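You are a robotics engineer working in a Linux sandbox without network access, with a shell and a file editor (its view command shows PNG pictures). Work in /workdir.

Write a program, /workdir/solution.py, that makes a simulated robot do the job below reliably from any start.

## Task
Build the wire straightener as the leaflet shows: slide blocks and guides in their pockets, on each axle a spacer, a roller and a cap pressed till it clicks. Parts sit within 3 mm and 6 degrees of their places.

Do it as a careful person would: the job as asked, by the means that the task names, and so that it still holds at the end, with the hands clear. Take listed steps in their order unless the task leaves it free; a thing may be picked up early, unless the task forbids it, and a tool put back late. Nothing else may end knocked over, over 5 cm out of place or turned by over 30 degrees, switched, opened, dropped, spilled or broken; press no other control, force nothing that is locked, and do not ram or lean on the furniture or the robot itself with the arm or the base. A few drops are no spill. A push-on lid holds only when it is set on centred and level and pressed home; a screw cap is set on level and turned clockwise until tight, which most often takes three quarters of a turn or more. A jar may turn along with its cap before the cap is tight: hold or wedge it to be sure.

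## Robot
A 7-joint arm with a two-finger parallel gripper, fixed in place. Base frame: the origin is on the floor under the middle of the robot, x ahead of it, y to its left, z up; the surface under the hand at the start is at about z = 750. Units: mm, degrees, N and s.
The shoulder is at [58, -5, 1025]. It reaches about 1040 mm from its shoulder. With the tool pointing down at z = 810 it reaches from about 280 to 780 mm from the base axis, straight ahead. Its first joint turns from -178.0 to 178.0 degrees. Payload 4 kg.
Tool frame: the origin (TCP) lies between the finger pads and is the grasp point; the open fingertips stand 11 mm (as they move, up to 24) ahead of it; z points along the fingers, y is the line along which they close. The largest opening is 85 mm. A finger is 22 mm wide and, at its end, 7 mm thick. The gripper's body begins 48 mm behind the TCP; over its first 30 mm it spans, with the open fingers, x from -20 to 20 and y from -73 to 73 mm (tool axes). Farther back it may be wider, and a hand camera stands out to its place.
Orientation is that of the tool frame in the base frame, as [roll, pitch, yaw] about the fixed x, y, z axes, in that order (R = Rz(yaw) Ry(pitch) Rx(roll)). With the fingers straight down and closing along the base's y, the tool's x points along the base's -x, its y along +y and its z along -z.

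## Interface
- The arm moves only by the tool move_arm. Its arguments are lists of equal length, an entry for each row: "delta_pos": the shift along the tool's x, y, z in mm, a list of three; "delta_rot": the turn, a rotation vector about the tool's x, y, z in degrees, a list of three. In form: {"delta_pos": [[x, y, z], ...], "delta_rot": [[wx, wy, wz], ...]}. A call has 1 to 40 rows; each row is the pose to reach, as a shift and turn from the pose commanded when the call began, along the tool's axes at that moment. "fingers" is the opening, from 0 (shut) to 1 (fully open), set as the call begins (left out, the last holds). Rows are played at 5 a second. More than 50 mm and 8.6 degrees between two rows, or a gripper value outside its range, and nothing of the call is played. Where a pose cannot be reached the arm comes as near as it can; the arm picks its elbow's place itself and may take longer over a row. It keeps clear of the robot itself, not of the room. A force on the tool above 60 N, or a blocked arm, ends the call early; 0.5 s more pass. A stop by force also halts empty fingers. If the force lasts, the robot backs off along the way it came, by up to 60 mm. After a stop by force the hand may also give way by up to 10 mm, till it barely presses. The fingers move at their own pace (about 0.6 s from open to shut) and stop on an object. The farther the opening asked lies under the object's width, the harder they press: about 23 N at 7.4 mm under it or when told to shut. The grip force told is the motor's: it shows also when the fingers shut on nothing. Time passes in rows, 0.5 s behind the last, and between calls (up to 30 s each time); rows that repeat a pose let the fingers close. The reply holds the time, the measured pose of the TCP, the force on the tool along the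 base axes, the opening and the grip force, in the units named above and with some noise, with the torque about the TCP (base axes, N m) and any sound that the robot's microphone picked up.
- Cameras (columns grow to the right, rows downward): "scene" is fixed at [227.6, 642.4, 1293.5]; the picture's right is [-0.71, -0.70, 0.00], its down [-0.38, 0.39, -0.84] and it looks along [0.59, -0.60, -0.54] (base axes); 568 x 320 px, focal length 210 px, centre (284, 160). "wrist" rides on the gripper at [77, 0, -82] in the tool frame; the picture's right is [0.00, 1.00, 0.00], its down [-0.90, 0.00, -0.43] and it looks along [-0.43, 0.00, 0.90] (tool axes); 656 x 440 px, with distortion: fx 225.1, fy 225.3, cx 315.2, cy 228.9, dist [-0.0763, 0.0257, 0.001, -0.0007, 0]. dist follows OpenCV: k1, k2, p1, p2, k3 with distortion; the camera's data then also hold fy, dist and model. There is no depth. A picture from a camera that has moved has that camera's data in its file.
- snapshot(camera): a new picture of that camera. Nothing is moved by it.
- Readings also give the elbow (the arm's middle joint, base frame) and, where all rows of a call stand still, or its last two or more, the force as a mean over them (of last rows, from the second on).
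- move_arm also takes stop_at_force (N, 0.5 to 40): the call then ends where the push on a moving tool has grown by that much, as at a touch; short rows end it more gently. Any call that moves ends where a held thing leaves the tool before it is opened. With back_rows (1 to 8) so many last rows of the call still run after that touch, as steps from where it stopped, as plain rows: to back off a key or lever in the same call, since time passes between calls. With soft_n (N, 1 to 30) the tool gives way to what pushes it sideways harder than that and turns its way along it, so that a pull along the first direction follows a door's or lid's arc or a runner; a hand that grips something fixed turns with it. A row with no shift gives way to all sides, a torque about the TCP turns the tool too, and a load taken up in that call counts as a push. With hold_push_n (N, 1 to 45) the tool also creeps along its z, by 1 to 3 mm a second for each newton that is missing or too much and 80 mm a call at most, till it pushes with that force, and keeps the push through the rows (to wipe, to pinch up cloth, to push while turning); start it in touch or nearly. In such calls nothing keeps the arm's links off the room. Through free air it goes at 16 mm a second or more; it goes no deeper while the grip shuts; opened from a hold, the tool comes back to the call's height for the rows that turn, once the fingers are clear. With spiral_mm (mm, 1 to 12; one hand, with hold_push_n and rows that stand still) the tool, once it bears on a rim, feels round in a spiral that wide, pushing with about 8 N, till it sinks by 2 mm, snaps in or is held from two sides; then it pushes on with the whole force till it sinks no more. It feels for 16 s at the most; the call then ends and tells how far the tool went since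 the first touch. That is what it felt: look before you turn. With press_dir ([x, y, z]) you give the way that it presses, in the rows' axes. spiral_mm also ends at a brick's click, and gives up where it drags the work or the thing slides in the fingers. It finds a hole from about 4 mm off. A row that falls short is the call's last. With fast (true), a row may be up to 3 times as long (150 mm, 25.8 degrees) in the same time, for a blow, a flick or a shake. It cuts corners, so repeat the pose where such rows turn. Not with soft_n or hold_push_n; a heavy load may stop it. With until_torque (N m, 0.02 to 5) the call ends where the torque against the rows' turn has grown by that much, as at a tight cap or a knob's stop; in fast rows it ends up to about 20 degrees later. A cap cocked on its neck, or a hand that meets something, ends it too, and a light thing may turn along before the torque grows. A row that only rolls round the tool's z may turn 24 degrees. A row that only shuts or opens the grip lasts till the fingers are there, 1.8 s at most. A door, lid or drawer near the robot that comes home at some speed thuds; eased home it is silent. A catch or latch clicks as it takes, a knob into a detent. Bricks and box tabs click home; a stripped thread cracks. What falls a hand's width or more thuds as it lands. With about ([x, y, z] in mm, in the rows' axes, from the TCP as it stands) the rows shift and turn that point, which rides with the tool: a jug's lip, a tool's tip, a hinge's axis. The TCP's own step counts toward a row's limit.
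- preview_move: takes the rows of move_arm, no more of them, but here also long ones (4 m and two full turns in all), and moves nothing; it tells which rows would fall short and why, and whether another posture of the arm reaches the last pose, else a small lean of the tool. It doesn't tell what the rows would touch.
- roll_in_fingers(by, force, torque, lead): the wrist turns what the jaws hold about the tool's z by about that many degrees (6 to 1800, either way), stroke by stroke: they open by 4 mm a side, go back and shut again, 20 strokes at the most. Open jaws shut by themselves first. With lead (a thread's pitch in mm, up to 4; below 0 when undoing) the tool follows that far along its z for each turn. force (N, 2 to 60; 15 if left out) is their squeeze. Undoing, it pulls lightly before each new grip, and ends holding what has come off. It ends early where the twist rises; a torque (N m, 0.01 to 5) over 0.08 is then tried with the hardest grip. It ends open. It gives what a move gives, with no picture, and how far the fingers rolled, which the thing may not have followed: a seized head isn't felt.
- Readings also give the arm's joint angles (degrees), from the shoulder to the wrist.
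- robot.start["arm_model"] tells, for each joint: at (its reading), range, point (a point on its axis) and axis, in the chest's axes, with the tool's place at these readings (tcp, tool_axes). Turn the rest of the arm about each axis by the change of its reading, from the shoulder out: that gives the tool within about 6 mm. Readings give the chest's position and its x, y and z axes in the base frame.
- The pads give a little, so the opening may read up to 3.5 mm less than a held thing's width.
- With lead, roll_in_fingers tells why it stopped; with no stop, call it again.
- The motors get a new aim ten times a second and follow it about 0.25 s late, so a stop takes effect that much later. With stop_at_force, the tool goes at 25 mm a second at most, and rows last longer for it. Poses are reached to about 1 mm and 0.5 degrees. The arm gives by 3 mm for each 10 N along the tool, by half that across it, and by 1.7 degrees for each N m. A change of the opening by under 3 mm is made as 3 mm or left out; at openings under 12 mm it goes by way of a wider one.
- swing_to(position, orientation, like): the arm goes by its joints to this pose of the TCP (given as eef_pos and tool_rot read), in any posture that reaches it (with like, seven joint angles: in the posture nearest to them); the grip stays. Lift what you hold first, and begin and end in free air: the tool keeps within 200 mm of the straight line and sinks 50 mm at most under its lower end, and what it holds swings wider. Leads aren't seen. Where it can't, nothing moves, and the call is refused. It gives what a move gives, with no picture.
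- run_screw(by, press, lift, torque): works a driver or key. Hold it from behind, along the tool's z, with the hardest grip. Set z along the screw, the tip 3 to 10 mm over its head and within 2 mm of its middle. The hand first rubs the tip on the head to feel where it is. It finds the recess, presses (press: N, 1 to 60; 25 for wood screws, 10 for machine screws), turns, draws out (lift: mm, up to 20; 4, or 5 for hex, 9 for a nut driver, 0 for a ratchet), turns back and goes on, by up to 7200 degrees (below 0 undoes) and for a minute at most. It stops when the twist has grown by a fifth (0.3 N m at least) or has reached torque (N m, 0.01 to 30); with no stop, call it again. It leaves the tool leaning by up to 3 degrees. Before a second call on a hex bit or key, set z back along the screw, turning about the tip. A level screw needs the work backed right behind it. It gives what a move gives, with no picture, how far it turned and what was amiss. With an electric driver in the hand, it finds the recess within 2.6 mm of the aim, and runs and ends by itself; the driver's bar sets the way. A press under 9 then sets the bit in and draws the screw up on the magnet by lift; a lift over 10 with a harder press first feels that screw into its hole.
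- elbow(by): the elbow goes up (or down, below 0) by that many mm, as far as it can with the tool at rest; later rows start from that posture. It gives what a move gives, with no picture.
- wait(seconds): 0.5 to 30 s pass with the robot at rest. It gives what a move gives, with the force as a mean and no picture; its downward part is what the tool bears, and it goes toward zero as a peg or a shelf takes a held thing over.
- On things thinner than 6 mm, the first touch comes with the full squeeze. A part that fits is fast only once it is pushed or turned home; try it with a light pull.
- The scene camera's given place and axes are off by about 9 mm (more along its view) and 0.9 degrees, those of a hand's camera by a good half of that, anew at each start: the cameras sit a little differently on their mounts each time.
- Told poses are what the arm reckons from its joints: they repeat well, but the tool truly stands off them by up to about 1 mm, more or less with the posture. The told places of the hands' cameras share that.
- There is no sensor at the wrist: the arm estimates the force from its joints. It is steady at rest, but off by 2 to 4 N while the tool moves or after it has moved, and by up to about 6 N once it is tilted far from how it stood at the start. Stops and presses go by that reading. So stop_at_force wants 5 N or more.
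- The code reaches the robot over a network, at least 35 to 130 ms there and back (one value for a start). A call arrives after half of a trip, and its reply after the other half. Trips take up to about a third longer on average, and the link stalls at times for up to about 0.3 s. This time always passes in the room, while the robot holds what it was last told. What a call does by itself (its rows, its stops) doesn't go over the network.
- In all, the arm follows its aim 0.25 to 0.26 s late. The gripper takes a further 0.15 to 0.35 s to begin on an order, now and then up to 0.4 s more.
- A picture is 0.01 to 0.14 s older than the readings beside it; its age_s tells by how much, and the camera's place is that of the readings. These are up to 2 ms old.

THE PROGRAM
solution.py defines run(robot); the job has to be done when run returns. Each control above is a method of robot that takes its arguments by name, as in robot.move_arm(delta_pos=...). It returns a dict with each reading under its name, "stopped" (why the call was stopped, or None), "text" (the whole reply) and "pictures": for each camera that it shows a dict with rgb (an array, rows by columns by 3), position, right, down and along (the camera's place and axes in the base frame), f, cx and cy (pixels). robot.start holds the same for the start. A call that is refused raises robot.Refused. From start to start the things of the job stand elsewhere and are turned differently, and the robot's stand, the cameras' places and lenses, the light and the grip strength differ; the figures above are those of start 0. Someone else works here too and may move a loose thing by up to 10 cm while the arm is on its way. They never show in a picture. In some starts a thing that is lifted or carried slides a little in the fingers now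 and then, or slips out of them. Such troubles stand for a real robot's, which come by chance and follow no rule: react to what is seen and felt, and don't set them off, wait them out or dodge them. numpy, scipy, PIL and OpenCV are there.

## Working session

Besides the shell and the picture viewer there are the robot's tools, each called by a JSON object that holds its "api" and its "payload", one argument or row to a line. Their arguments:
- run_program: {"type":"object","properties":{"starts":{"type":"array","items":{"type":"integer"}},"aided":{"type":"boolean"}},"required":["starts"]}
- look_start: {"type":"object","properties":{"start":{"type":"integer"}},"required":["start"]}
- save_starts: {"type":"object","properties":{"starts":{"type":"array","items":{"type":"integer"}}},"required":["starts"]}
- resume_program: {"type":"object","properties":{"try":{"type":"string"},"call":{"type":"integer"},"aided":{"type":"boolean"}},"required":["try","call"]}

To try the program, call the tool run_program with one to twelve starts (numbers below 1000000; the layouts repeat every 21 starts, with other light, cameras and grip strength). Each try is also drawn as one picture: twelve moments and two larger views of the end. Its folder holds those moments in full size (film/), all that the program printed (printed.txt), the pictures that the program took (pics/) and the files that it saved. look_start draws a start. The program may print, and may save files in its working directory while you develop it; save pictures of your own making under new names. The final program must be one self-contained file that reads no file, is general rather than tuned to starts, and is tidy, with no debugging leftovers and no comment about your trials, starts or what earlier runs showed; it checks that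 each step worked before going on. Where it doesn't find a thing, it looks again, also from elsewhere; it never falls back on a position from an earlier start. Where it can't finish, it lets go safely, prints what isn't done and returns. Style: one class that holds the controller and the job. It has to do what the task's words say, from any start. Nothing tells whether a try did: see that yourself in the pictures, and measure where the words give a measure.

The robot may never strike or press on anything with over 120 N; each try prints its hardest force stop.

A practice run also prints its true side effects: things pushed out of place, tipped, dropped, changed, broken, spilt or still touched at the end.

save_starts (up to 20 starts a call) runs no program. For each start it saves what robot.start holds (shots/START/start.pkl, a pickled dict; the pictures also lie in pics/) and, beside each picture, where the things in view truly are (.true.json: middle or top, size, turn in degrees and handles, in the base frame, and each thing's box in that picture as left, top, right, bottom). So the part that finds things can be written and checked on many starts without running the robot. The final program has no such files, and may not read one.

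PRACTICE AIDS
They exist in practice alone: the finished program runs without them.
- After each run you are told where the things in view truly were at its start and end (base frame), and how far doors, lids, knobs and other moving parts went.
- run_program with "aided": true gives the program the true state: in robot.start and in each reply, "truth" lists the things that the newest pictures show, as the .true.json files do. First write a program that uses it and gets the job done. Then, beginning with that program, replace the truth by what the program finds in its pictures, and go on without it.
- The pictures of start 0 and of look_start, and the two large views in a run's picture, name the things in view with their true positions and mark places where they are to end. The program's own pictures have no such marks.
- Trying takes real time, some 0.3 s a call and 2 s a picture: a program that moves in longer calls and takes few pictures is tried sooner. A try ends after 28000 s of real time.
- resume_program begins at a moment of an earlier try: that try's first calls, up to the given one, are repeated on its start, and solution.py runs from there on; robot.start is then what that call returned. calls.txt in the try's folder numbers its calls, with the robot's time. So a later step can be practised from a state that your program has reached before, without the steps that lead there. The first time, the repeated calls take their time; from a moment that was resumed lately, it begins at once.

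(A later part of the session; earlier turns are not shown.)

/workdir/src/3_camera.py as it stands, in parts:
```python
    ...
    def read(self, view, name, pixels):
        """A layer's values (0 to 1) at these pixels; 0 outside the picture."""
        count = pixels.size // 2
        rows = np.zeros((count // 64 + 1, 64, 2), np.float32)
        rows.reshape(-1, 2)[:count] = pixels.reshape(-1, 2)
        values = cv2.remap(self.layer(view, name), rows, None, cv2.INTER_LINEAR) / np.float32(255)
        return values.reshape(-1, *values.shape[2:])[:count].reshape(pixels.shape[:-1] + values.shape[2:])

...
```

{"api": "run_program", "payload": {
  "starts": [20,7000,7001,7002,7003,7004,7005,7006,7007,7008,7009,7010]
}}

```text
start 20: the program ran to its end; ended at 913 s after 512 calls; force stops 0; side effects: none; picture: runs/032_start20/film.png
truly, at the start (base frame, mm): blue slide block middle [587.0, 252.0, 786.0], turned 24.0 degrees; blue slide block middle [797.0, 546.0, 774.0], turned -97.0 degrees; yellow wire guide middle [503.0, 39.0, 784.0], turned -176.0 degrees; yellow wire guide middle [580.0, -171.0, 772.0], turned -26.0 degrees; brass spacer middle [532.0, 161.0, 767.0], turned -41.0 degrees; grooved steel roller middle [557.0, 360.0, 768.0], turned -103.0 degrees; brass spacer middle [618.0, 47.0, 767.0], turned -175.0 degrees; grooved steel roller middle [568.0, 302.0, 768.0], turned 90.0 degrees; brass spacer middle [729.0, -144.0, 767.0], turned 111.0 degrees; grooved steel roller middle [604.0, 538.0, 756.0], turned 13.0 degrees; brass spacer middle [512.0, 82.0, 767.0], turned -52.0 degrees; grooved steel roller middle [506.0, 466.0, 768.0], turned 15.0 degrees; brass spacer middle [657.0, -237.0, 755.0], turned 127.0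 degrees; grooved steel roller middle [465.0, 245.0, 768.0], turned -32.0 degrees; red axle cap middle [487.0, -134.0, 768.0], turned 34.0 degrees; red axle cap middle [631.0, -178.0, 756.0], turned -30.0 degrees
truly, at the end (base frame, mm): blue slide block middle [721.0, 213.0, 800.0], turned -90.0 degrees; blue slide block middle [720.0, 147.0, 800.0], turned -90.0 degrees; yellow wire guide middle [736.0, 68.0, 798.0], turned -90.0 degrees; yellow wire guide middle [736.0, 292.0, 798.0], turned -90.0 degrees; grooved steel roller middle [750.0, 114.0, 810.0], turned -119.0 degrees; grooved steel roller middle [750.0, 180.0, 810.0], turned 83.0 degrees; grooved steel roller middle [720.0, 146.0, 810.0], turned 25.0 degrees; grooved steel roller middle [721.0, 213.0, 810.0], turned 85.0 degrees; grooved steel roller middle [750.0, 246.0, 810.0], turned -15.0 degrees; red axle cap middle [750.0, 180.0, 823.0], turned 109.0 degrees; red axle cap middle [720.0, 147.0, 823.0], turned 35.0 degrees; red axle cap middle [750.0, 114.0, 823.0], turned -32.0 degrees; red axle cap middle [750.0, 246.0, 823.0], turned 3.0 degrees; red axle cap middle [721.0, 213.0, 823.0], turned 14.0 degrees; straightener bed middle [735.0, 180.0, 793.0], turned -90.0 degrees; straightener kit board middle [635.0, 180.0, 759.0], turned -90.0 degrees
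setback: a swing was cut short: the held thing left the tool; the commanded pose is now the measured one
setback: the guide slipped in the fingers, or out of them
setback: a swing was cut short: the held thing left the tool; the commanded pose is now the measured one
the straightener is built

start 7000: the program ran to its end; ended at 924 s after 513 calls; force stops 0; side effects: none; picture: runs/032_start7000/film.png
truly, at the start (base frame, mm): blue slide block middle [550.0, 347.0, 786.0], turned -71.0 degrees; blue slide block middle [538.0, 202.0, 786.0], turned -24.0 degrees; yellow wire guide middle [498.0, 80.0, 784.0], turned -174.0 degrees; yellow wire guide middle [691.0, -267.0, 772.0], turned -4.0 degrees; brass spacer middle [482.0, -130.0, 767.0], turned -140.0 degrees; grooved steel roller middle [645.0, 225.0, 768.0], turned 177.0 degrees; brass spacer middle [730.0, -260.0, 759.0], turned 176.0 degrees; grooved steel roller middle [653.0, 297.0, 768.0], turned 39.0 degrees; brass spacer middle [604.0, -292.0, 755.0], turned 156.0 degrees; grooved steel roller middle [468.0, 147.0, 768.0], turned -38.0 degrees; grooved steel roller middle [571.0, 267.0, 768.0], turned 11.0 degrees; brass spacer middle [547.0, 24.0, 767.0], turned 132.0 degrees; grooved steel roller middle [570.0, 147.0, 768.0], turned 180.0 degrees; red axle cap middle [605.0, -70.0, 768.0], turned -56.0 degrees; red axle cap middle [462.0, -2.0, 768.0], turned 127.0 degrees; red axle cap middle [516.0, -195.0, 768.0], turned 64.0 degrees
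truly, at the end (base frame, mm): blue slide block middle [721.0, 47.0, 800.0], turned -90.0 degrees; blue slide block middle [721.0, 113.0, 800.0], turned -90.0 degrees; yellow wire guide middle [736.0, 192.0, 798.0], turned 90.0 degrees; yellow wire guide middle [736.0, -32.0, 798.0], turned 90.0 degrees; grooved steel roller middle [722.0, 114.0, 810.0], turned -115.0 degrees; grooved steel roller middle [722.0, 47.0, 810.0], turned 94.0 degrees; grooved steel roller middle [750.0, 146.0, 810.0], turned -91.0 degrees; grooved steel roller middle [750.0, 14.0, 810.0], turned -73.0 degrees; grooved steel roller middle [750.0, 80.0, 810.0], turned -171.0 degrees; red axle cap middle [750.0, 14.0, 823.0], turned -54.0 degrees; red axle cap middle [750.0, 146.0, 823.0], turned 95.0 degrees; red axle cap middle [750.0, 80.0, 823.0], turned 121.0 degrees; red axle cap middle [721.0, 113.0, 823.0], turned -148.0 degrees; red axle cap middle [721.0, 47.0, 823.0], turned -106.0 degrees; straightener bed middle [735.0, 80.0, 793.0], turned -90.0 degrees; straightener kit board middle [635.0, 80.0, 759.0], turned -90.0 degrees
the straightener is built

start 7001: the program ran to its end; ended at 1151 s after 655 calls; force stops 0; side effects: none; picture: runs/032_start7001/film.png
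truly, at the start (base frame, mm): blue slide block middle [677.0, 298.0, 786.0], turned 141.0 degrees; blue slide block middle [522.0, 223.0, 786.0], turned 66.0 degrees; yellow wire guide middle [461.0, -64.0, 784.0], turned 5.0 degrees; yellow wire guide middle [735.0, -208.0, 784.0], turned 169.0 degrees; brass spacer middle [534.0, -136.0, 767.0], turned -24.0 degrees; grooved steel roller middle [791.0, 455.0, 756.0], turned 166.0 degrees; brass spacer middle [533.0, -227.0, 767.0], turned -132.0 degrees; grooved steel roller middle [522.0, 171.0, 768.0], turned -63.0 degrees; brass spacer middle [467.0, 84.0, 767.0], turned -161.0 degrees; grooved steel roller middle [627.0, 431.0, 756.0], turned 21.0 degrees; brass spacer middle [539.0, -58.0, 767.0], turned -143.0 degrees; grooved steel roller middle [553.0, 418.0, 764.0], turned 103.0 degrees; brass spacer middle [743.0, -118.0, 767.0], turned 90.0 degrees; grooved steel roller middle [488.0, 370.0, 768.0], turned 93.0 degrees; red axle cap middle [534.0, 75.0, 768.0], turned -119.0 degrees; red axle cap middle [532.0, -14.0, 768.0], turned -15.0 degrees
truly, at the end (base frame, mm): blue slide block middle [722.0, 47.0, 800.0], turned 90.0 degrees; blue slide block middle [722.0, 113.0, 800.0], turned 90.0 degrees; yellow wire guide middle [736.0, 192.0, 798.0], turned 90.0 degrees; yellow wire guide middle [736.0, -32.0, 798.0], turned -90.0 degrees; grooved steel roller middle [722.0, 113.0, 810.0], turned -173.0 degrees; grooved steel roller middle [751.0, 146.0, 810.0], turned -39.0 degrees; grooved steel roller middle [751.0, 14.0, 810.0], turned -45.0 degrees; grooved steel roller middle [722.0, 47.0, 810.0], turned -120.0 degrees; grooved steel roller middle [751.0, 80.0, 810.0], turned 42.0 degrees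; red axle cap middle [750.0, 80.0, 823.0], turned -155.0 degrees; red axle cap middle [751.0, 146.0, 823.0], turned -39.0 degrees; red axle cap middle [750.0, 14.0, 823.0], turned 137.0 degrees; red axle cap middle [722.0, 47.0, 823.0], turned 143.0 degrees; red axle cap middle [722.0, 113.0, 823.0], turned 175.0 degrees; straightener bed middle [736.0, 80.0, 793.0], turned -90.0 degrees; straightener kit board middle [635.0, 80.0, 759.0], turned -90.0 degrees
setback: the block won't go in
setback: a swing was cut short: the held thing left the tool; the commanded pose is now the measured one
setback: a swing was cut short: the held thing left the tool; the commanded pose is now the measured one
setback: the guide won't go in
the straightener is built

start 7002: the program ran to its end; ended at 809 s after 477 calls; force stops 0; side effects: none; picture: runs/032_start7002/film.png
truly, at the start (base frame, mm): blue slide block middle [549.0, 352.0, 786.0], turned -161.0 degrees; blue slide block middle [513.0, 488.0, 786.0], turned -155.0 degrees; yellow wire guide middle [500.0, 247.0, 784.0], turned -137.0 degrees; yellow wire guide middle [581.0, 270.0, 784.0], turned 73.0 degrees; brass spacer middle [601.0, -225.0, 755.0], turned -22.0 degrees; grooved steel roller middle [612.0, 390.0, 768.0], turned 168.0 degrees; brass spacer middle [617.0, 77.0, 767.0], turned 148.0 degrees; grooved steel roller middle [747.0, 351.0, 768.0], turned 147.0 degrees; brass spacer middle [650.0, -68.0, 767.0], turned 36.0 degrees; grooved steel roller middle [559.0, 414.0, 768.0], turned 89.0 degrees; brass spacer middle [747.0, -124.0, 767.0], turned -27.0 degrees; grooved steel roller middle [681.0, 522.0, 762.0], turned 139.0 degrees; grooved steel roller middle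 [568.0, 169.0, 768.0], turned 35.0 degrees; red axle cap middle [513.0, 119.0, 768.0], turned -78.0 degrees; red axle cap middle [477.0, -28.0, 768.0], turned 142.0 degrees; red axle cap middle [542.0, 32.0, 768.0], turned 121.0 degrees
truly, at the end (base frame, mm): blue slide block middle [721.0, 213.0, 800.0], turned 90.0 degrees; blue slide block middle [721.0, 147.0, 800.0], turned 90.0 degrees; yellow wire guide middle [736.0, 292.0, 798.0], turned -90.0 degrees; yellow wire guide middle [736.0, 68.0, 798.0], turned 90.0 degrees; grooved steel roller middle [750.0, 180.0, 810.0], turned 138.0 degrees; grooved steel roller middle [721.0, 213.0, 810.0], turned -163.0 degrees; grooved steel roller middle [750.0, 114.0, 810.0], turned 45.0 degrees; grooved steel roller middle [722.0, 147.0, 810.0], turned 35.0 degrees; grooved steel roller middle [751.0, 246.0, 810.0], turned 64.0 degrees; red axle cap middle [721.0, 147.0, 823.0], turned -62.0 degrees; red axle cap middle [750.0, 114.0, 823.0], turned -109.0 degrees; red axle cap middle [750.0, 246.0, 823.0], turned 156.0 degrees; red axle cap middle [750.0, 180.0, 823.0], turned 105.0 degrees; red axle cap middle [721.0, 213.0, 823.0], turned 15.0 degrees; straightener bed middle [736.0, 180.0, 793.0], turned -90.0 degrees; straightener kit board middle [635.0, 180.0, 759.0], turned -90.0 degrees
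setback: the cap isn't where it was
the straightener is built

start 7003: the program ran to its end; ended at 939 s after 542 calls; force stops 0; side effects: none; picture: runs/032_start7003/film.png
truly, at the start (base frame, mm): blue slide block middle [481.0, 173.0, 786.0], turned -81.0 degrees; blue slide block middle [516.0, 541.0, 763.0], turned -97.0 degrees; yellow wire guide middle [515.0, 13.0, 784.0], turned 151.0 degrees; yellow wire guide middle [798.0, -131.0, 784.0], turned -114.0 degrees; brass spacer middle [542.0, 162.0, 767.0], turned -137.0 degrees; grooved steel roller middle [658.0, 296.0, 768.0], turned 83.0 degrees; brass spacer middle [727.0, -174.0, 755.0], turned -85.0 degrees; grooved steel roller middle [487.0, 414.0, 768.0], turned 9.0 degrees; brass spacer middle [554.0, -189.0, 755.0], turned 116.0 degrees; grooved steel roller middle [664.0, 520.0, 763.0], turned 63.0 degrees; brass spacer middle [638.0, -147.0, 767.0], turned -125.0 degrees; grooved steel roller middle [534.0, 327.0, 768.0], turned -20.0 degrees; brass spacer middle [692.0, -113.0, 767.0], turned -93.0 degrees; grooved steel roller middle [469.0, 311.0, 768.0], turned -31.0 degrees; red axle cap middle [545.0, -70.0, 768.0], turned 116.0 degrees; red axle cap middle [775.0, -76.0, 768.0], turned -22.0 degrees
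truly, at the end (base frame, mm): blue slide block middle [721.0, 213.0, 800.0], turned -90.0 degrees; blue slide block middle [721.0, 147.0, 800.0], turned 90.0 degrees; yellow wire guide middle [736.0, 292.0, 798.0], turned 90.0 degrees; yellow wire guide middle [735.0, 68.0, 798.0], turned -90.0 degrees; grooved steel roller middle [721.0, 214.0, 810.0], turned 138.0 degrees; grooved steel roller middle [750.0, 180.0, 810.0], turned -41.0 degrees; grooved steel roller middle [721.0, 147.0, 810.0], turned 179.0 degrees; grooved steel roller middle [750.0, 114.0, 810.0], turned -40.0 degrees; grooved steel roller middle [750.0, 246.0, 810.0], turned -77.0 degrees; red axle cap middle [750.0, 246.0, 823.0], turned 98.0 degrees; red axle cap middle [721.0, 147.0, 823.0], turned 45.0 degrees; red axle cap middle [721.0, 213.0, 823.0], turned -158.0 degrees; red axle cap middle [750.0, 180.0, 823.0], turned -7.0 degrees; red axle cap middle [750.0, 114.0, 823.0], turned 95.0 degrees; straightener bed middle [735.0, 180.0, 793.0], turned -90.0 degrees; straightener kit board middle [635.0, 180.0, 759.0], turned -90.0 degrees
setback: there is no way there
the straightener is built

start 7004: the program ran to its end; ended at 931 s after 543 calls; force stops 0; side effects: none; picture: runs/032_start7004/film.png
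truly, at the start (base frame, mm): blue slide block middle [554.0, 170.0, 786.0], turned 111.0 degrees; blue slide block middle [590.0, 419.0, 786.0], turned 77.0 degrees; yellow wire guide middle [579.0, 248.0, 784.0], turned -4.0 degrees; yellow wire guide middle [640.0, -184.0, 758.0], turned 16.0 degrees; brass spacer middle [617.0, -259.0, 755.0], turned 154.0 degrees; grooved steel roller middle [611.0, 469.0, 768.0], turned -73.0 degrees; brass spacer middle [520.0, -135.0, 767.0], turned 130.0 degrees; grooved steel roller middle [571.0, 310.0, 768.0], turned -92.0 degrees; brass spacer middle [793.0, 25.0, 767.0], turned -72.0 degrees; grooved steel roller middle [501.0, 427.0, 768.0], turned -65.0 degrees; grooved steel roller middle [668.0, 362.0, 768.0], turned 104.0 degrees; grooved steel roller middle [532.0, 509.0, 768.0], turned 23.0 degrees; red axle cap middle [658.0, -214.0, 756.0], turned 125.0 degrees; red axle cap middle [623.0, -4.0, 768.0], turned 96.0 degrees; red axle cap middle [823.0, -61.0, 756.0], turned -12.0 degrees; red axle cap middle [464.0, 67.0, 768.0], turned -2.0 degrees
truly, at the end (base frame, mm): blue slide block middle [721.0, 213.0, 800.0], turned 90.0 degrees; blue slide block middle [721.0, 147.0, 800.0], turned 90.0 degrees; yellow wire guide middle [736.0, 292.0, 798.0], turned -90.0 degrees; yellow wire guide middle [736.0, 68.0, 798.0], turned 90.0 degrees; grooved steel roller middle [721.0, 148.0, 810.0], turned -38.0 degrees; grooved steel roller middle [721.0, 213.0, 810.0], turned -55.0 degrees; grooved steel roller middle [750.0, 181.0, 810.0], turned -125.0 degrees; grooved steel roller middle [750.0, 114.0, 810.0], turned 83.0 degrees; grooved steel roller middle [750.0, 246.0, 810.0], turned -24.0 degrees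; red axle cap middle [721.0, 213.0, 823.0], turned -165.0 degrees; red axle cap middle [750.0, 180.0, 823.0], turned 120.0 degrees; red axle cap middle [721.0, 147.0, 823.0], turned 113.0 degrees; red axle cap middle [750.0, 246.0, 823.0], turned 67.0 degrees; red axle cap middle [750.0, 114.0, 823.0], turned -138.0 degrees; straightener bed middle [735.0, 180.0, 793.0], turned -90.0 degrees; straightener kit board middle [635.0, 180.0, 759.0], turned -90.0 degrees
the straightener is built

start 7005: the program ran to its end; ended at 866 s after 499 calls; force stops 0; side effects: none; picture: runs/032_start7005/film.png
truly, at the start (base frame, mm): blue slide block middle [722.0, 478.0, 780.0], turned -129.0 degrees; blue slide block middle [503.0, 419.0, 786.0], turned -3.0 degrees; yellow wire guide middle [776.0, -161.0, 784.0], turned 140.0 degrees; yellow wire guide middle [728.0, -191.0, 784.0], turned -40.0 degrees; brass spacer middle [638.0, -161.0, 767.0], turned -18.0 degrees; grooved steel roller middle [645.0, 301.0, 768.0], turned 40.0 degrees; brass spacer middle [803.0, 108.0, 767.0], turned -82.0 degrees; grooved steel roller middle [635.0, 424.0, 768.0], turned 38.0 degrees; brass spacer middle [581.0, -24.0, 767.0], turned 17.0 degrees; grooved steel roller middle [517.0, 470.0, 763.0], turned -171.0 degrees; brass spacer middle [740.0, -27.0, 767.0], turned 37.0 degrees; grooved steel roller middle [549.0, 216.0, 768.0], turned 176.0 degrees; brass spacer middle [627.0, -79.0, 767.0], turned 40.0 degrees; grooved steel roller middle [461.0, 315.0, 768.0], turned -129.0 degrees; red axle cap middle [752.0, -278.0, 756.0], turned 5.0 degrees; red axle cap middle [644.0, -239.0, 756.0], turned -80.0 degrees
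truly, at the end (base frame, mm): blue slide block middle [721.0, 97.0, 800.0], turned -90.0 degrees; blue slide block middle [721.0, 163.0, 800.0], turned -90.0 degrees; yellow wire guide middle [735.0, 242.0, 798.0], turned 90.0 degrees; yellow wire guide middle [736.0, 18.0, 798.0], turned -90.0 degrees; grooved steel roller middle [750.0, 64.0, 810.0], turned 9.0 degrees; grooved steel roller middle [721.0, 164.0, 810.0], turned 95.0 degrees; grooved steel roller middle [721.0, 98.0, 810.0], turned 83.0 degrees; grooved steel roller middle [750.0, 130.0, 810.0], turned 143.0 degrees; grooved steel roller middle [750.0, 196.0, 810.0], turned -130.0 degrees; red axle cap middle [721.0, 163.0, 823.0], turned 55.0 degrees; red axle cap middle [721.0, 97.0, 823.0], turned -22.0 degrees; red axle cap middle [750.0, 64.0, 823.0], turned 66.0 degrees; red axle cap middle [750.0, 130.0, 823.0], turned -171.0 degrees; red axle cap middle [750.0, 196.0, 823.0], turned 70.0 degrees; straightener bed middle [735.0, 130.0, 793.0], turned -90.0 degrees; straightener kit board middle [635.0, 130.0, 759.0], turned -90.0 degrees
the straightener is built

start 7006: the program ran to its end; ended at 830 s after 482 calls; force stops 0; side effects: none; picture: runs/032_start7006/film.png
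truly, at the start (base frame, mm): blue slide block middle [619.0, 344.0, 786.0], turned -93.0 degrees; blue slide block middle [465.0, 305.0, 786.0], turned 93.0 degrees; yellow wire guide middle [631.0, 54.0, 784.0], turned -91.0 degrees; yellow wire guide middle [702.0, -22.0, 784.0], turned 23.0 degrees; brass spacer middle [608.0, 136.0, 767.0], turned -103.0 degrees; grooved steel roller middle [485.0, 429.0, 768.0], turned 68.0 degrees; grooved steel roller middle [605.0, 406.0, 768.0], turned -102.0 degrees; brass spacer middle [780.0, -40.0, 767.0], turned -155.0 degrees; grooved steel roller middle [664.0, 619.0, 763.0], turned -37.0 degrees; grooved steel roller middle [487.0, 541.0, 768.0], turned -123.0 degrees; brass spacer middle [515.0, 175.0, 767.0], turned 22.0 degrees; grooved steel roller middle [712.0, 476.0, 768.0], turned 17.0 degrees; red axle cap middle [498.0, 69.0, 768.0], turned -61.0 degrees; red axle cap middle [552.0, 179.0, 768.0], turned -132.0 degrees; red axle cap middle [570.0, 114.0, 768.0], turned 26.0 degrees; red axle cap middle [546.0, 42.0, 768.0], turned 109.0 degrees
truly, at the end (base frame, mm): blue slide block middle [721.0, 247.0, 800.0], turned -90.0 degrees; blue slide block middle [721.0, 314.0, 800.0], turned 90.0 degrees; yellow wire guide middle [736.0, 392.0, 798.0], turned -90.0 degrees; yellow wire guide middle [736.0, 169.0, 798.0], turned 90.0 degrees; grooved steel roller middle [750.0, 346.0, 810.0], turned 38.0 degrees; grooved steel roller middle [750.0, 214.0, 810.0], turned -135.0 degrees; grooved steel roller middle [721.0, 247.0, 810.0], turned 74.0 degrees; grooved steel roller middle [750.0, 280.0, 810.0], turned 178.0 degrees; grooved steel roller middle [722.0, 314.0, 810.0], turned 65.0 degrees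; red axle cap middle [750.0, 346.0, 823.0], turned 14.0 degrees; red axle cap middle [721.0, 314.0, 823.0], turned -137.0 degrees; red axle cap middle [750.0, 214.0, 823.0], turned 7.0 degrees; red axle cap middle [750.0, 280.0, 823.0], turned 83.0 degrees; red axle cap middle [721.0, 247.0, 823.0], turned 20.0 degrees; straightener bed middle [736.0, 280.0, 793.0], turned -90.0 degrees; straightener kit board middle [635.0, 280.0, 759.0], turned -90.0 degrees
setback: the spacer isn't where it was
the straightener is built

start 7007: the program ran to its end; ended at 957 s after 541 calls; force stops 0; side effects: none; picture: runs/032_start7007/film.png
truly, at the start (base frame, mm): blue slide block middle [543.0, 248.0, 786.0], turned 141.0 degrees; blue slide block middle [478.0, 319.0, 786.0], turned 10.0 degrees; yellow wire guide middle [536.0, 373.0, 784.0], turned 16.0 degrees; yellow wire guide middle [463.0, 230.0, 784.0], turned 84.0 degrees; brass spacer middle [604.0, -155.0, 759.0], turned 0.0 degrees; grooved steel roller middle [602.0, 285.0, 768.0], turned -81.0 degrees; brass spacer middle [663.0, -63.0, 767.0], turned -59.0 degrees; grooved steel roller middle [455.0, 409.0, 765.0], turned 67.0 degrees; brass spacer middle [705.0, -184.0, 755.0], turned 27.0 degrees; grooved steel roller middle [636.0, 335.0, 768.0], turned 100.0 degrees; brass spacer middle [505.0, -103.0, 767.0], turned 42.0 degrees; grooved steel roller middle [605.0, 460.0, 768.0], turned 168.0 degrees; brass spacer middle [654.0, 67.0, 767.0], turned -158.0 degrees; grooved steel roller middle [516.0, 488.0, 768.0], turned -38.0 degrees; red axle cap middle [471.0, 72.0, 768.0], turned 64.0 degrees; red axle cap middle [468.0, 21.0, 768.0], turned 94.0 degrees
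truly, at the end (base frame, mm): blue slide block middle [721.0, 147.0, 800.0], turned 90.0 degrees; blue slide block middle [721.0, 213.0, 800.0], turned -90.0 degrees; yellow wire guide middle [735.0, 69.0, 798.0], turned -90.0 degrees; yellow wire guide middle [735.0, 292.0, 798.0], turned 90.0 degrees; grooved steel roller middle [750.0, 247.0, 810.0], turned -103.0 degrees; grooved steel roller middle [721.0, 147.0, 810.0], turned -126.0 degrees; grooved steel roller middle [750.0, 114.0, 810.0], turned 78.0 degrees; grooved steel roller middle [721.0, 213.0, 810.0], turned -173.0 degrees; grooved steel roller middle [750.0, 180.0, 810.0], turned -59.0 degrees; red axle cap middle [750.0, 114.0, 823.0], turned 119.0 degrees; red axle cap middle [750.0, 246.0, 823.0], turned 47.0 degrees; red axle cap middle [721.0, 147.0, 823.0], turned -137.0 degrees; red axle cap middle [750.0, 180.0, 823.0], turned -1.0 degrees; red axle cap middle [721.0, 213.0, 823.0], turned -67.0 degrees; straightener bed middle [735.0, 180.0, 793.0], turned -90.0 degrees; straightener kit board middle [635.0, 180.0, 759.0], turned -90.0 degrees
setback: the block slipped in the fingers, or out of them
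setback: the spacer slipped in the fingers, or out of them
setback: a swing was cut short: the held thing left the tool; the commanded pose is now the measured one
setback: a swing was cut short: the held thing left the tool; the commanded pose is now the measured one
the straightener is built

start 7008: the program ran to its end; ended at 909 s after 502 calls; force stops 0; side effects: none; picture: runs/032_start7008/film.png
truly, at the start (base frame, mm): blue slide block middle [544.0, 264.0, 786.0], turned 47.0 degrees; blue slide block middle [561.0, 169.0, 786.0], turned -79.0 degrees; yellow wire guide middle [629.0, -74.0, 784.0], turned 88.0 degrees; yellow wire guide middle [507.0, -16.0, 784.0], turned 37.0 degrees; grooved steel roller middle [598.0, 349.0, 768.0], turned -40.0 degrees; brass spacer middle [630.0, -278.0, 755.0], turned 160.0 degrees; grooved steel roller middle [794.0, 494.0, 756.0], turned -156.0 degrees; brass spacer middle [465.0, -231.0, 755.0], turned 63.0 degrees; grooved steel roller middle [468.0, 329.0, 768.0], turned 165.0 degrees; brass spacer middle [651.0, -138.0, 767.0], turned 71.0 degrees; grooved steel roller middle [581.0, 447.0, 768.0], turned 110.0 degrees; brass spacer middle [649.0, 56.0, 767.0], turned -176.0 degrees; grooved steel roller middle [487.0, 204.0, 768.0], turned -114.0 degrees; red axle cap middle [595.0, -70.0, 768.0], turned 26.0 degrees; red axle cap middle [646.0, -227.0, 756.0], turned -134.0 degrees; red axle cap middle [757.0, -266.0, 756.0], turned -180.0 degrees
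truly, at the end (base frame, mm): blue slide block middle [721.0, 97.0, 800.0], turned 90.0 degrees; blue slide block middle [721.0, 163.0, 800.0], turned -90.0 degrees; yellow wire guide middle [736.0, 18.0, 798.0], turned 90.0 degrees; yellow wire guide middle [736.0, 242.0, 798.0], turned 90.0 degrees; grooved steel roller middle [750.0, 64.0, 810.0], turned -82.0 degrees; grooved steel roller middle [721.0, 98.0, 810.0], turned -122.0 degrees; grooved steel roller middle [750.0, 196.0, 810.0], turned 123.0 degrees; grooved steel roller middle [722.0, 164.0, 810.0], turned 136.0 degrees; grooved steel roller middle [750.0, 130.0, 810.0], turned -164.0 degrees; red axle cap middle [750.0, 64.0, 823.0], turned 33.0 degrees; red axle cap middle [721.0, 97.0, 823.0], turned -78.0 degrees; red axle cap middle [721.0, 163.0, 823.0], turned -128.0 degrees; red axle cap middle [750.0, 196.0, 823.0], turned -77.0 degrees; red axle cap middle [750.0, 130.0, 823.0], turned 151.0 degrees; straightener bed middle [735.0, 130.0, 793.0], turned -90.0 degrees; straightener kit board middle [635.0, 130.0, 759.0], turned -90.0 degrees
the straightener is built

start 7009: the program ran to its end; ended at 815 s after 482 calls; force stops 0; side effects: none; picture: runs/032_start7009/film.png
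truly, at the start (base frame, mm): blue slide block middle [505.0, 411.0, 786.0], turned 168.0 degrees; blue slide block middle [489.0, 472.0, 786.0], turned -22.0 degrees; yellow wire guide middle [635.0, 242.0, 784.0], turned -136.0 degrees; yellow wire guide middle [660.0, -127.0, 784.0], turned 154.0 degrees; brass spacer middle [525.0, -75.0, 767.0], turned 132.0 degrees; grooved steel roller middle [630.0, 350.0, 768.0], turned -26.0 degrees; brass spacer middle [507.0, -37.0, 767.0], turned -32.0 degrees; grooved steel roller middle [562.0, 531.0, 756.0], turned 59.0 degrees; brass spacer middle [748.0, -195.0, 755.0], turned 22.0 degrees; grooved steel roller middle [782.0, 404.0, 768.0], turned -108.0 degrees; brass spacer middle [706.0, -126.0, 767.0], turned 99.0 degrees; grooved steel roller middle [529.0, 316.0, 768.0], turned -59.0 degrees; brass spacer middle [487.0, -84.0, 767.0], turned -107.0 degrees; grooved steel roller middle [546.0, 252.0, 768.0], turned -105.0 degrees; red axle cap middle [803.0, -36.0, 768.0], turned 161.0 degrees; red axle cap middle [480.0, 165.0, 768.0], turned 84.0 degrees
truly, at the end (base frame, mm): blue slide block middle [721.0, 147.0, 800.0], turned 90.0 degrees; blue slide block middle [721.0, 213.0, 800.0], turned -90.0 degrees; yellow wire guide middle [736.0, 68.0, 798.0], turned -90.0 degrees; yellow wire guide middle [736.0, 292.0, 798.0], turned 90.0 degrees; grooved steel roller middle [721.0, 213.0, 810.0], turned 18.0 degrees; grooved steel roller middle [750.0, 114.0, 810.0], turned -3.0 degrees; grooved steel roller middle [721.0, 147.0, 810.0], turned -47.0 degrees; grooved steel roller middle [750.0, 180.0, 810.0], turned -56.0 degrees; grooved steel roller middle [750.0, 246.0, 810.0], turned -95.0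 degrees; red axle cap middle [721.0, 147.0, 823.0], turned 53.0 degrees; red axle cap middle [721.0, 213.0, 823.0], turned 72.0 degrees; red axle cap middle [750.0, 114.0, 823.0], turned 47.0 degrees; red axle cap middle [750.0, 180.0, 823.0], turned 78.0 degrees; red axle cap middle [750.0, 246.0, 823.0], turned 34.0 degrees; straightener bed middle [735.0, 180.0, 793.0], turned -90.0 degrees; straightener kit board middle [635.0, 180.0, 759.0], turned -90.0 degrees
setback: the grip on the spacer is wrong
the straightener is built

start 7010: the program ran to its end; ended at 925 s after 515 calls; force stops 0; side effects: none; picture: runs/032_start7010/film.png
truly, at the start (base frame, mm): blue slide block middle [711.0, 582.0, 779.0], turned 21.0 degrees; blue slide block middle [574.0, 443.0, 786.0], turned 56.0 degrees; yellow wire guide middle [589.0, 155.0, 784.0], turned -36.0 degrees; yellow wire guide middle [630.0, -119.0, 772.0], turned -70.0 degrees; brass spacer middle [617.0, -39.0, 767.0], turned 103.0 degrees; grooved steel roller middle [499.0, 484.0, 768.0], turned 47.0 degrees; brass spacer middle [769.0, 24.0, 767.0], turned -17.0 degrees; grooved steel roller middle [511.0, 545.0, 768.0], turned -99.0 degrees; brass spacer middle [673.0, -95.0, 767.0], turned -21.0 degrees; grooved steel roller middle [475.0, 408.0, 768.0], turned 134.0 degrees; brass spacer middle [512.0, 119.0, 767.0], turned -141.0 degrees; grooved steel roller middle [543.0, 306.0, 768.0], turned 47.0 degrees; brass spacer middle [689.0, -55.0, 767.0], turned -136.0 degrees; grooved steel roller middle [764.0, 468.0, 768.0], turned -47.0 degrees; red axle cap middle [802.0, 75.0, 768.0], turned -85.0 degrees; red axle cap middle [431.0, 201.0, 758.0], turned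 -135.0 degrees
truly, at the end (base frame, mm): blue slide block middle [721.0, 197.0, 800.0], turned 90.0 degrees; blue slide block middle [721.0, 263.0, 800.0], turned 90.0 degrees; yellow wire guide middle [736.0, 342.0, 798.0], turned -90.0 degrees; yellow wire guide middle [735.0, 118.0, 798.0], turned -90.0 degrees; grooved steel roller middle [749.0, 164.0, 810.0], turned -8.0 degrees; grooved steel roller middle [721.0, 198.0, 810.0], turned -1.0 degrees; grooved steel roller middle [750.0, 296.0, 810.0], turned 111.0 degrees; grooved steel roller middle [749.0, 230.0, 810.0], turned 22.0 degrees; grooved steel roller middle [721.0, 263.0, 810.0], turned 11.0 degrees; red axle cap middle [750.0, 164.0, 823.0], turned -44.0 degrees; red axle cap middle [721.0, 197.0, 823.0], turned 43.0 degrees; red axle cap middle [750.0, 230.0, 823.0], turned 94.0 degrees; red axle cap middle [721.0, 263.0, 823.0], turned -158.0 degrees; red axle cap middle [750.0, 296.0, 823.0], turned -126.0 degrees; straightener bed middle [735.0, 230.0, 793.0], turned -90.0 degrees; straightener kit board middle [635.0, 230.0, 759.0], turned -90.0 degrees
setback: the roller slipped in the fingers, or out of them
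the straightener is built
```

```bash
cd /workdir; ls runs/032_start20 runs/032_start20/film; head -5 runs/032_start20/calls.txt; grep -il "snap\|thud" runs/032_*/calls.txt | head -3; ls runs/032_start20/pics | tail -4
```

```text
runs/032_start20:
calls.txt
film
film.png
pics
printed.txt
solution.py

runs/032_start20/film:
00_0s.png
01_39s.png
02_77s.png
03_120s.png
04_173s.png
05_218s.png
06_306s.png
07_384s.png
08_529s.png
09_735s.png
10_819s.png
11_913s.png
1 2.3 s swing_to
2 2.4 s snapshot
3 4.5 s swing_to
4 4.7 s snapshot
5 7.3 s swing_to
runs/032_start20/calls.txt
runs/032_start7000/calls.txt
runs/032_start7001/calls.txt
560_wrist.json
560_wrist.png
563_wrist.json
563_wrist.png
```

View /workdir/runs/032_start20/film.png

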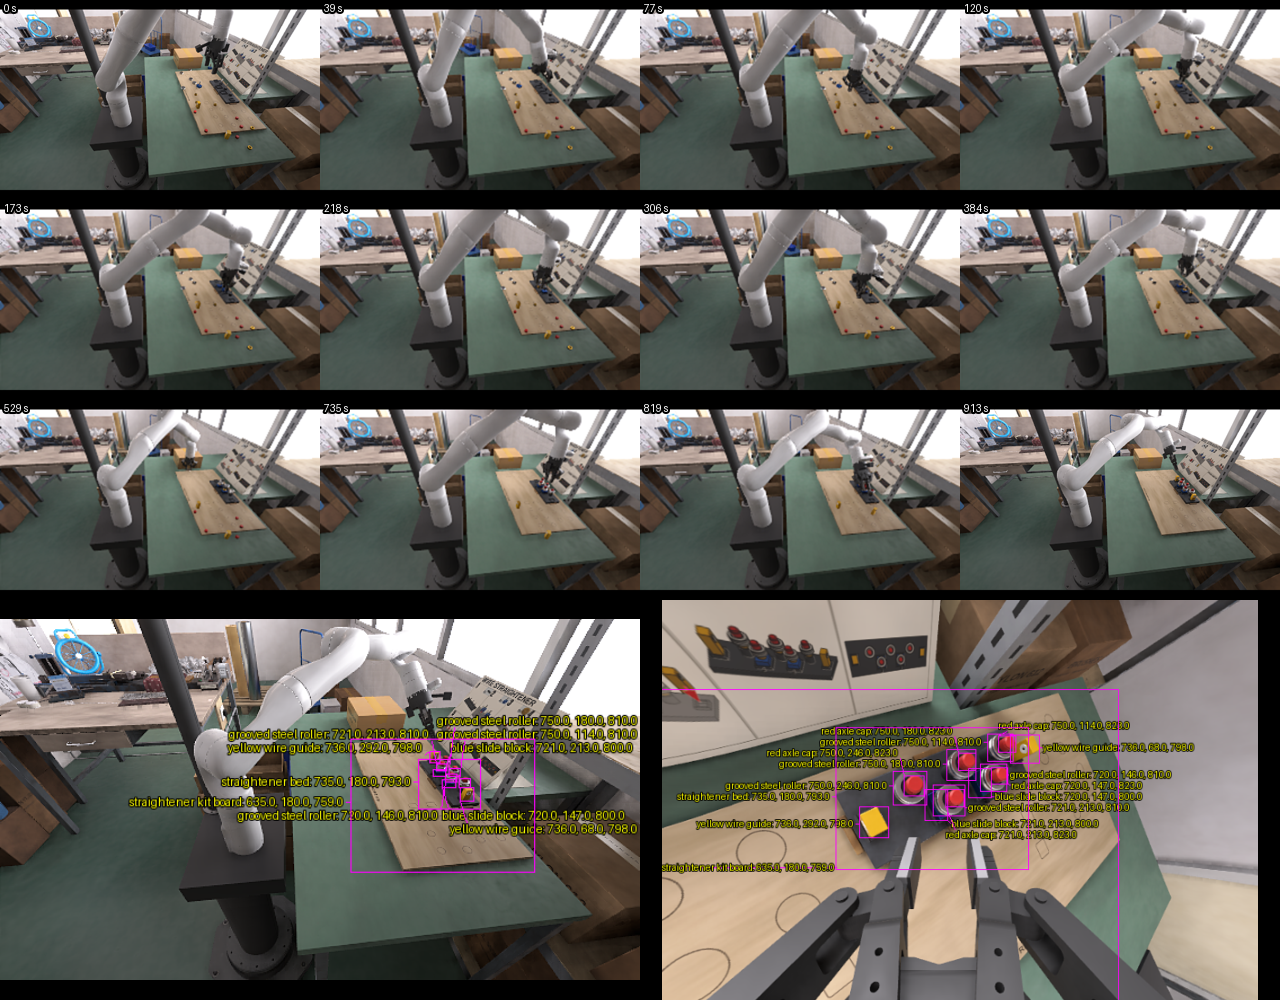

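```bash
cd /workdir/dev; cat > t_final.py <<'E'
import sys,glob,json,cv2,numpy as np,os,re
ims=[]
for d in sorted(glob.glob(f'/workdir/runs/{sys.argv[1]}_*'),key=lambda d:int(d.split('start')[1])):
    fs=sorted(glob.glob(d+'/pics/*_wrist.png'),key=lambda f:int(os.path.basename(f).split('_')[0]))
    for f in fs[-3:-1]:
        im=cv2.imread(f); b,g,r=[im[...,k].astype(float) for k in range(3)]
        m=((r-g)>0.3*(r+10))&(abs(g-b)<0.15*r)&(r>50); m[330:]=0; m[:50]=0
        ys,xs=np.nonzero(m); cx,cy=np.median(xs),np.median(ys); k=1.45
        M=np.array([[k,0,240-k*cx],[0,k,150-k*cy]]); c=cv2.warpAffine(im,M,(480,300),flags=cv2.INTER_CUBIC)
        cv2.putText(c,d.split('start')[1],(5,20),0,.7,(255,255,255),2); ims.append(c)
    t=open(d+'/calls.txt').read()
    print(os.path.basename(d),{w:len(re.findall(w,t)) for w in (r'snap\b','click','thud')})
while len(ims)%4: ims.append(ims[0]*0)
cv2.imwrite('/tmp/a.png',np.vstack([np.hstack(ims[i:i+4]) for i in range(0,len(ims),4)]))
E
python t_final.py 032; grep -v "snapshot\|swing_to$\|move_arm$" ../runs/032_start20/calls.txt | head
```

```text
032_start20 {'snap\\b': 0, 'click': 0, 'thud': 0}
032_start7000 {'snap\\b': 0, 'click': 0, 'thud': 0}
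032_start7001 {'snap\\b': 0, 'click': 0, 'thud': 0}
032_start7002 {'snap\\b': 0, 'click': 0, 'thud': 0}
032_start7003 {'snap\\b': 0, 'click': 0, 'thud': 0}
032_start7004 {'snap\\b': 0, 'click': 0, 'thud': 0}
032_start7005 {'snap\\b': 0, 'click': 0, 'thud': 0}
032_start7006 {'snap\\b': 0, 'click': 0, 'thud': 0}
032_start7007 {'snap\\b': 0, 'click': 0, 'thud': 0}
032_start7008 {'snap\\b': 0, 'click': 0, 'thud': 0}
032_start7009 {'snap\\b': 0, 'click': 0, 'thud': 0}
032_start7010 {'snap\\b': 0, 'click': 0, 'thud': 0}
```

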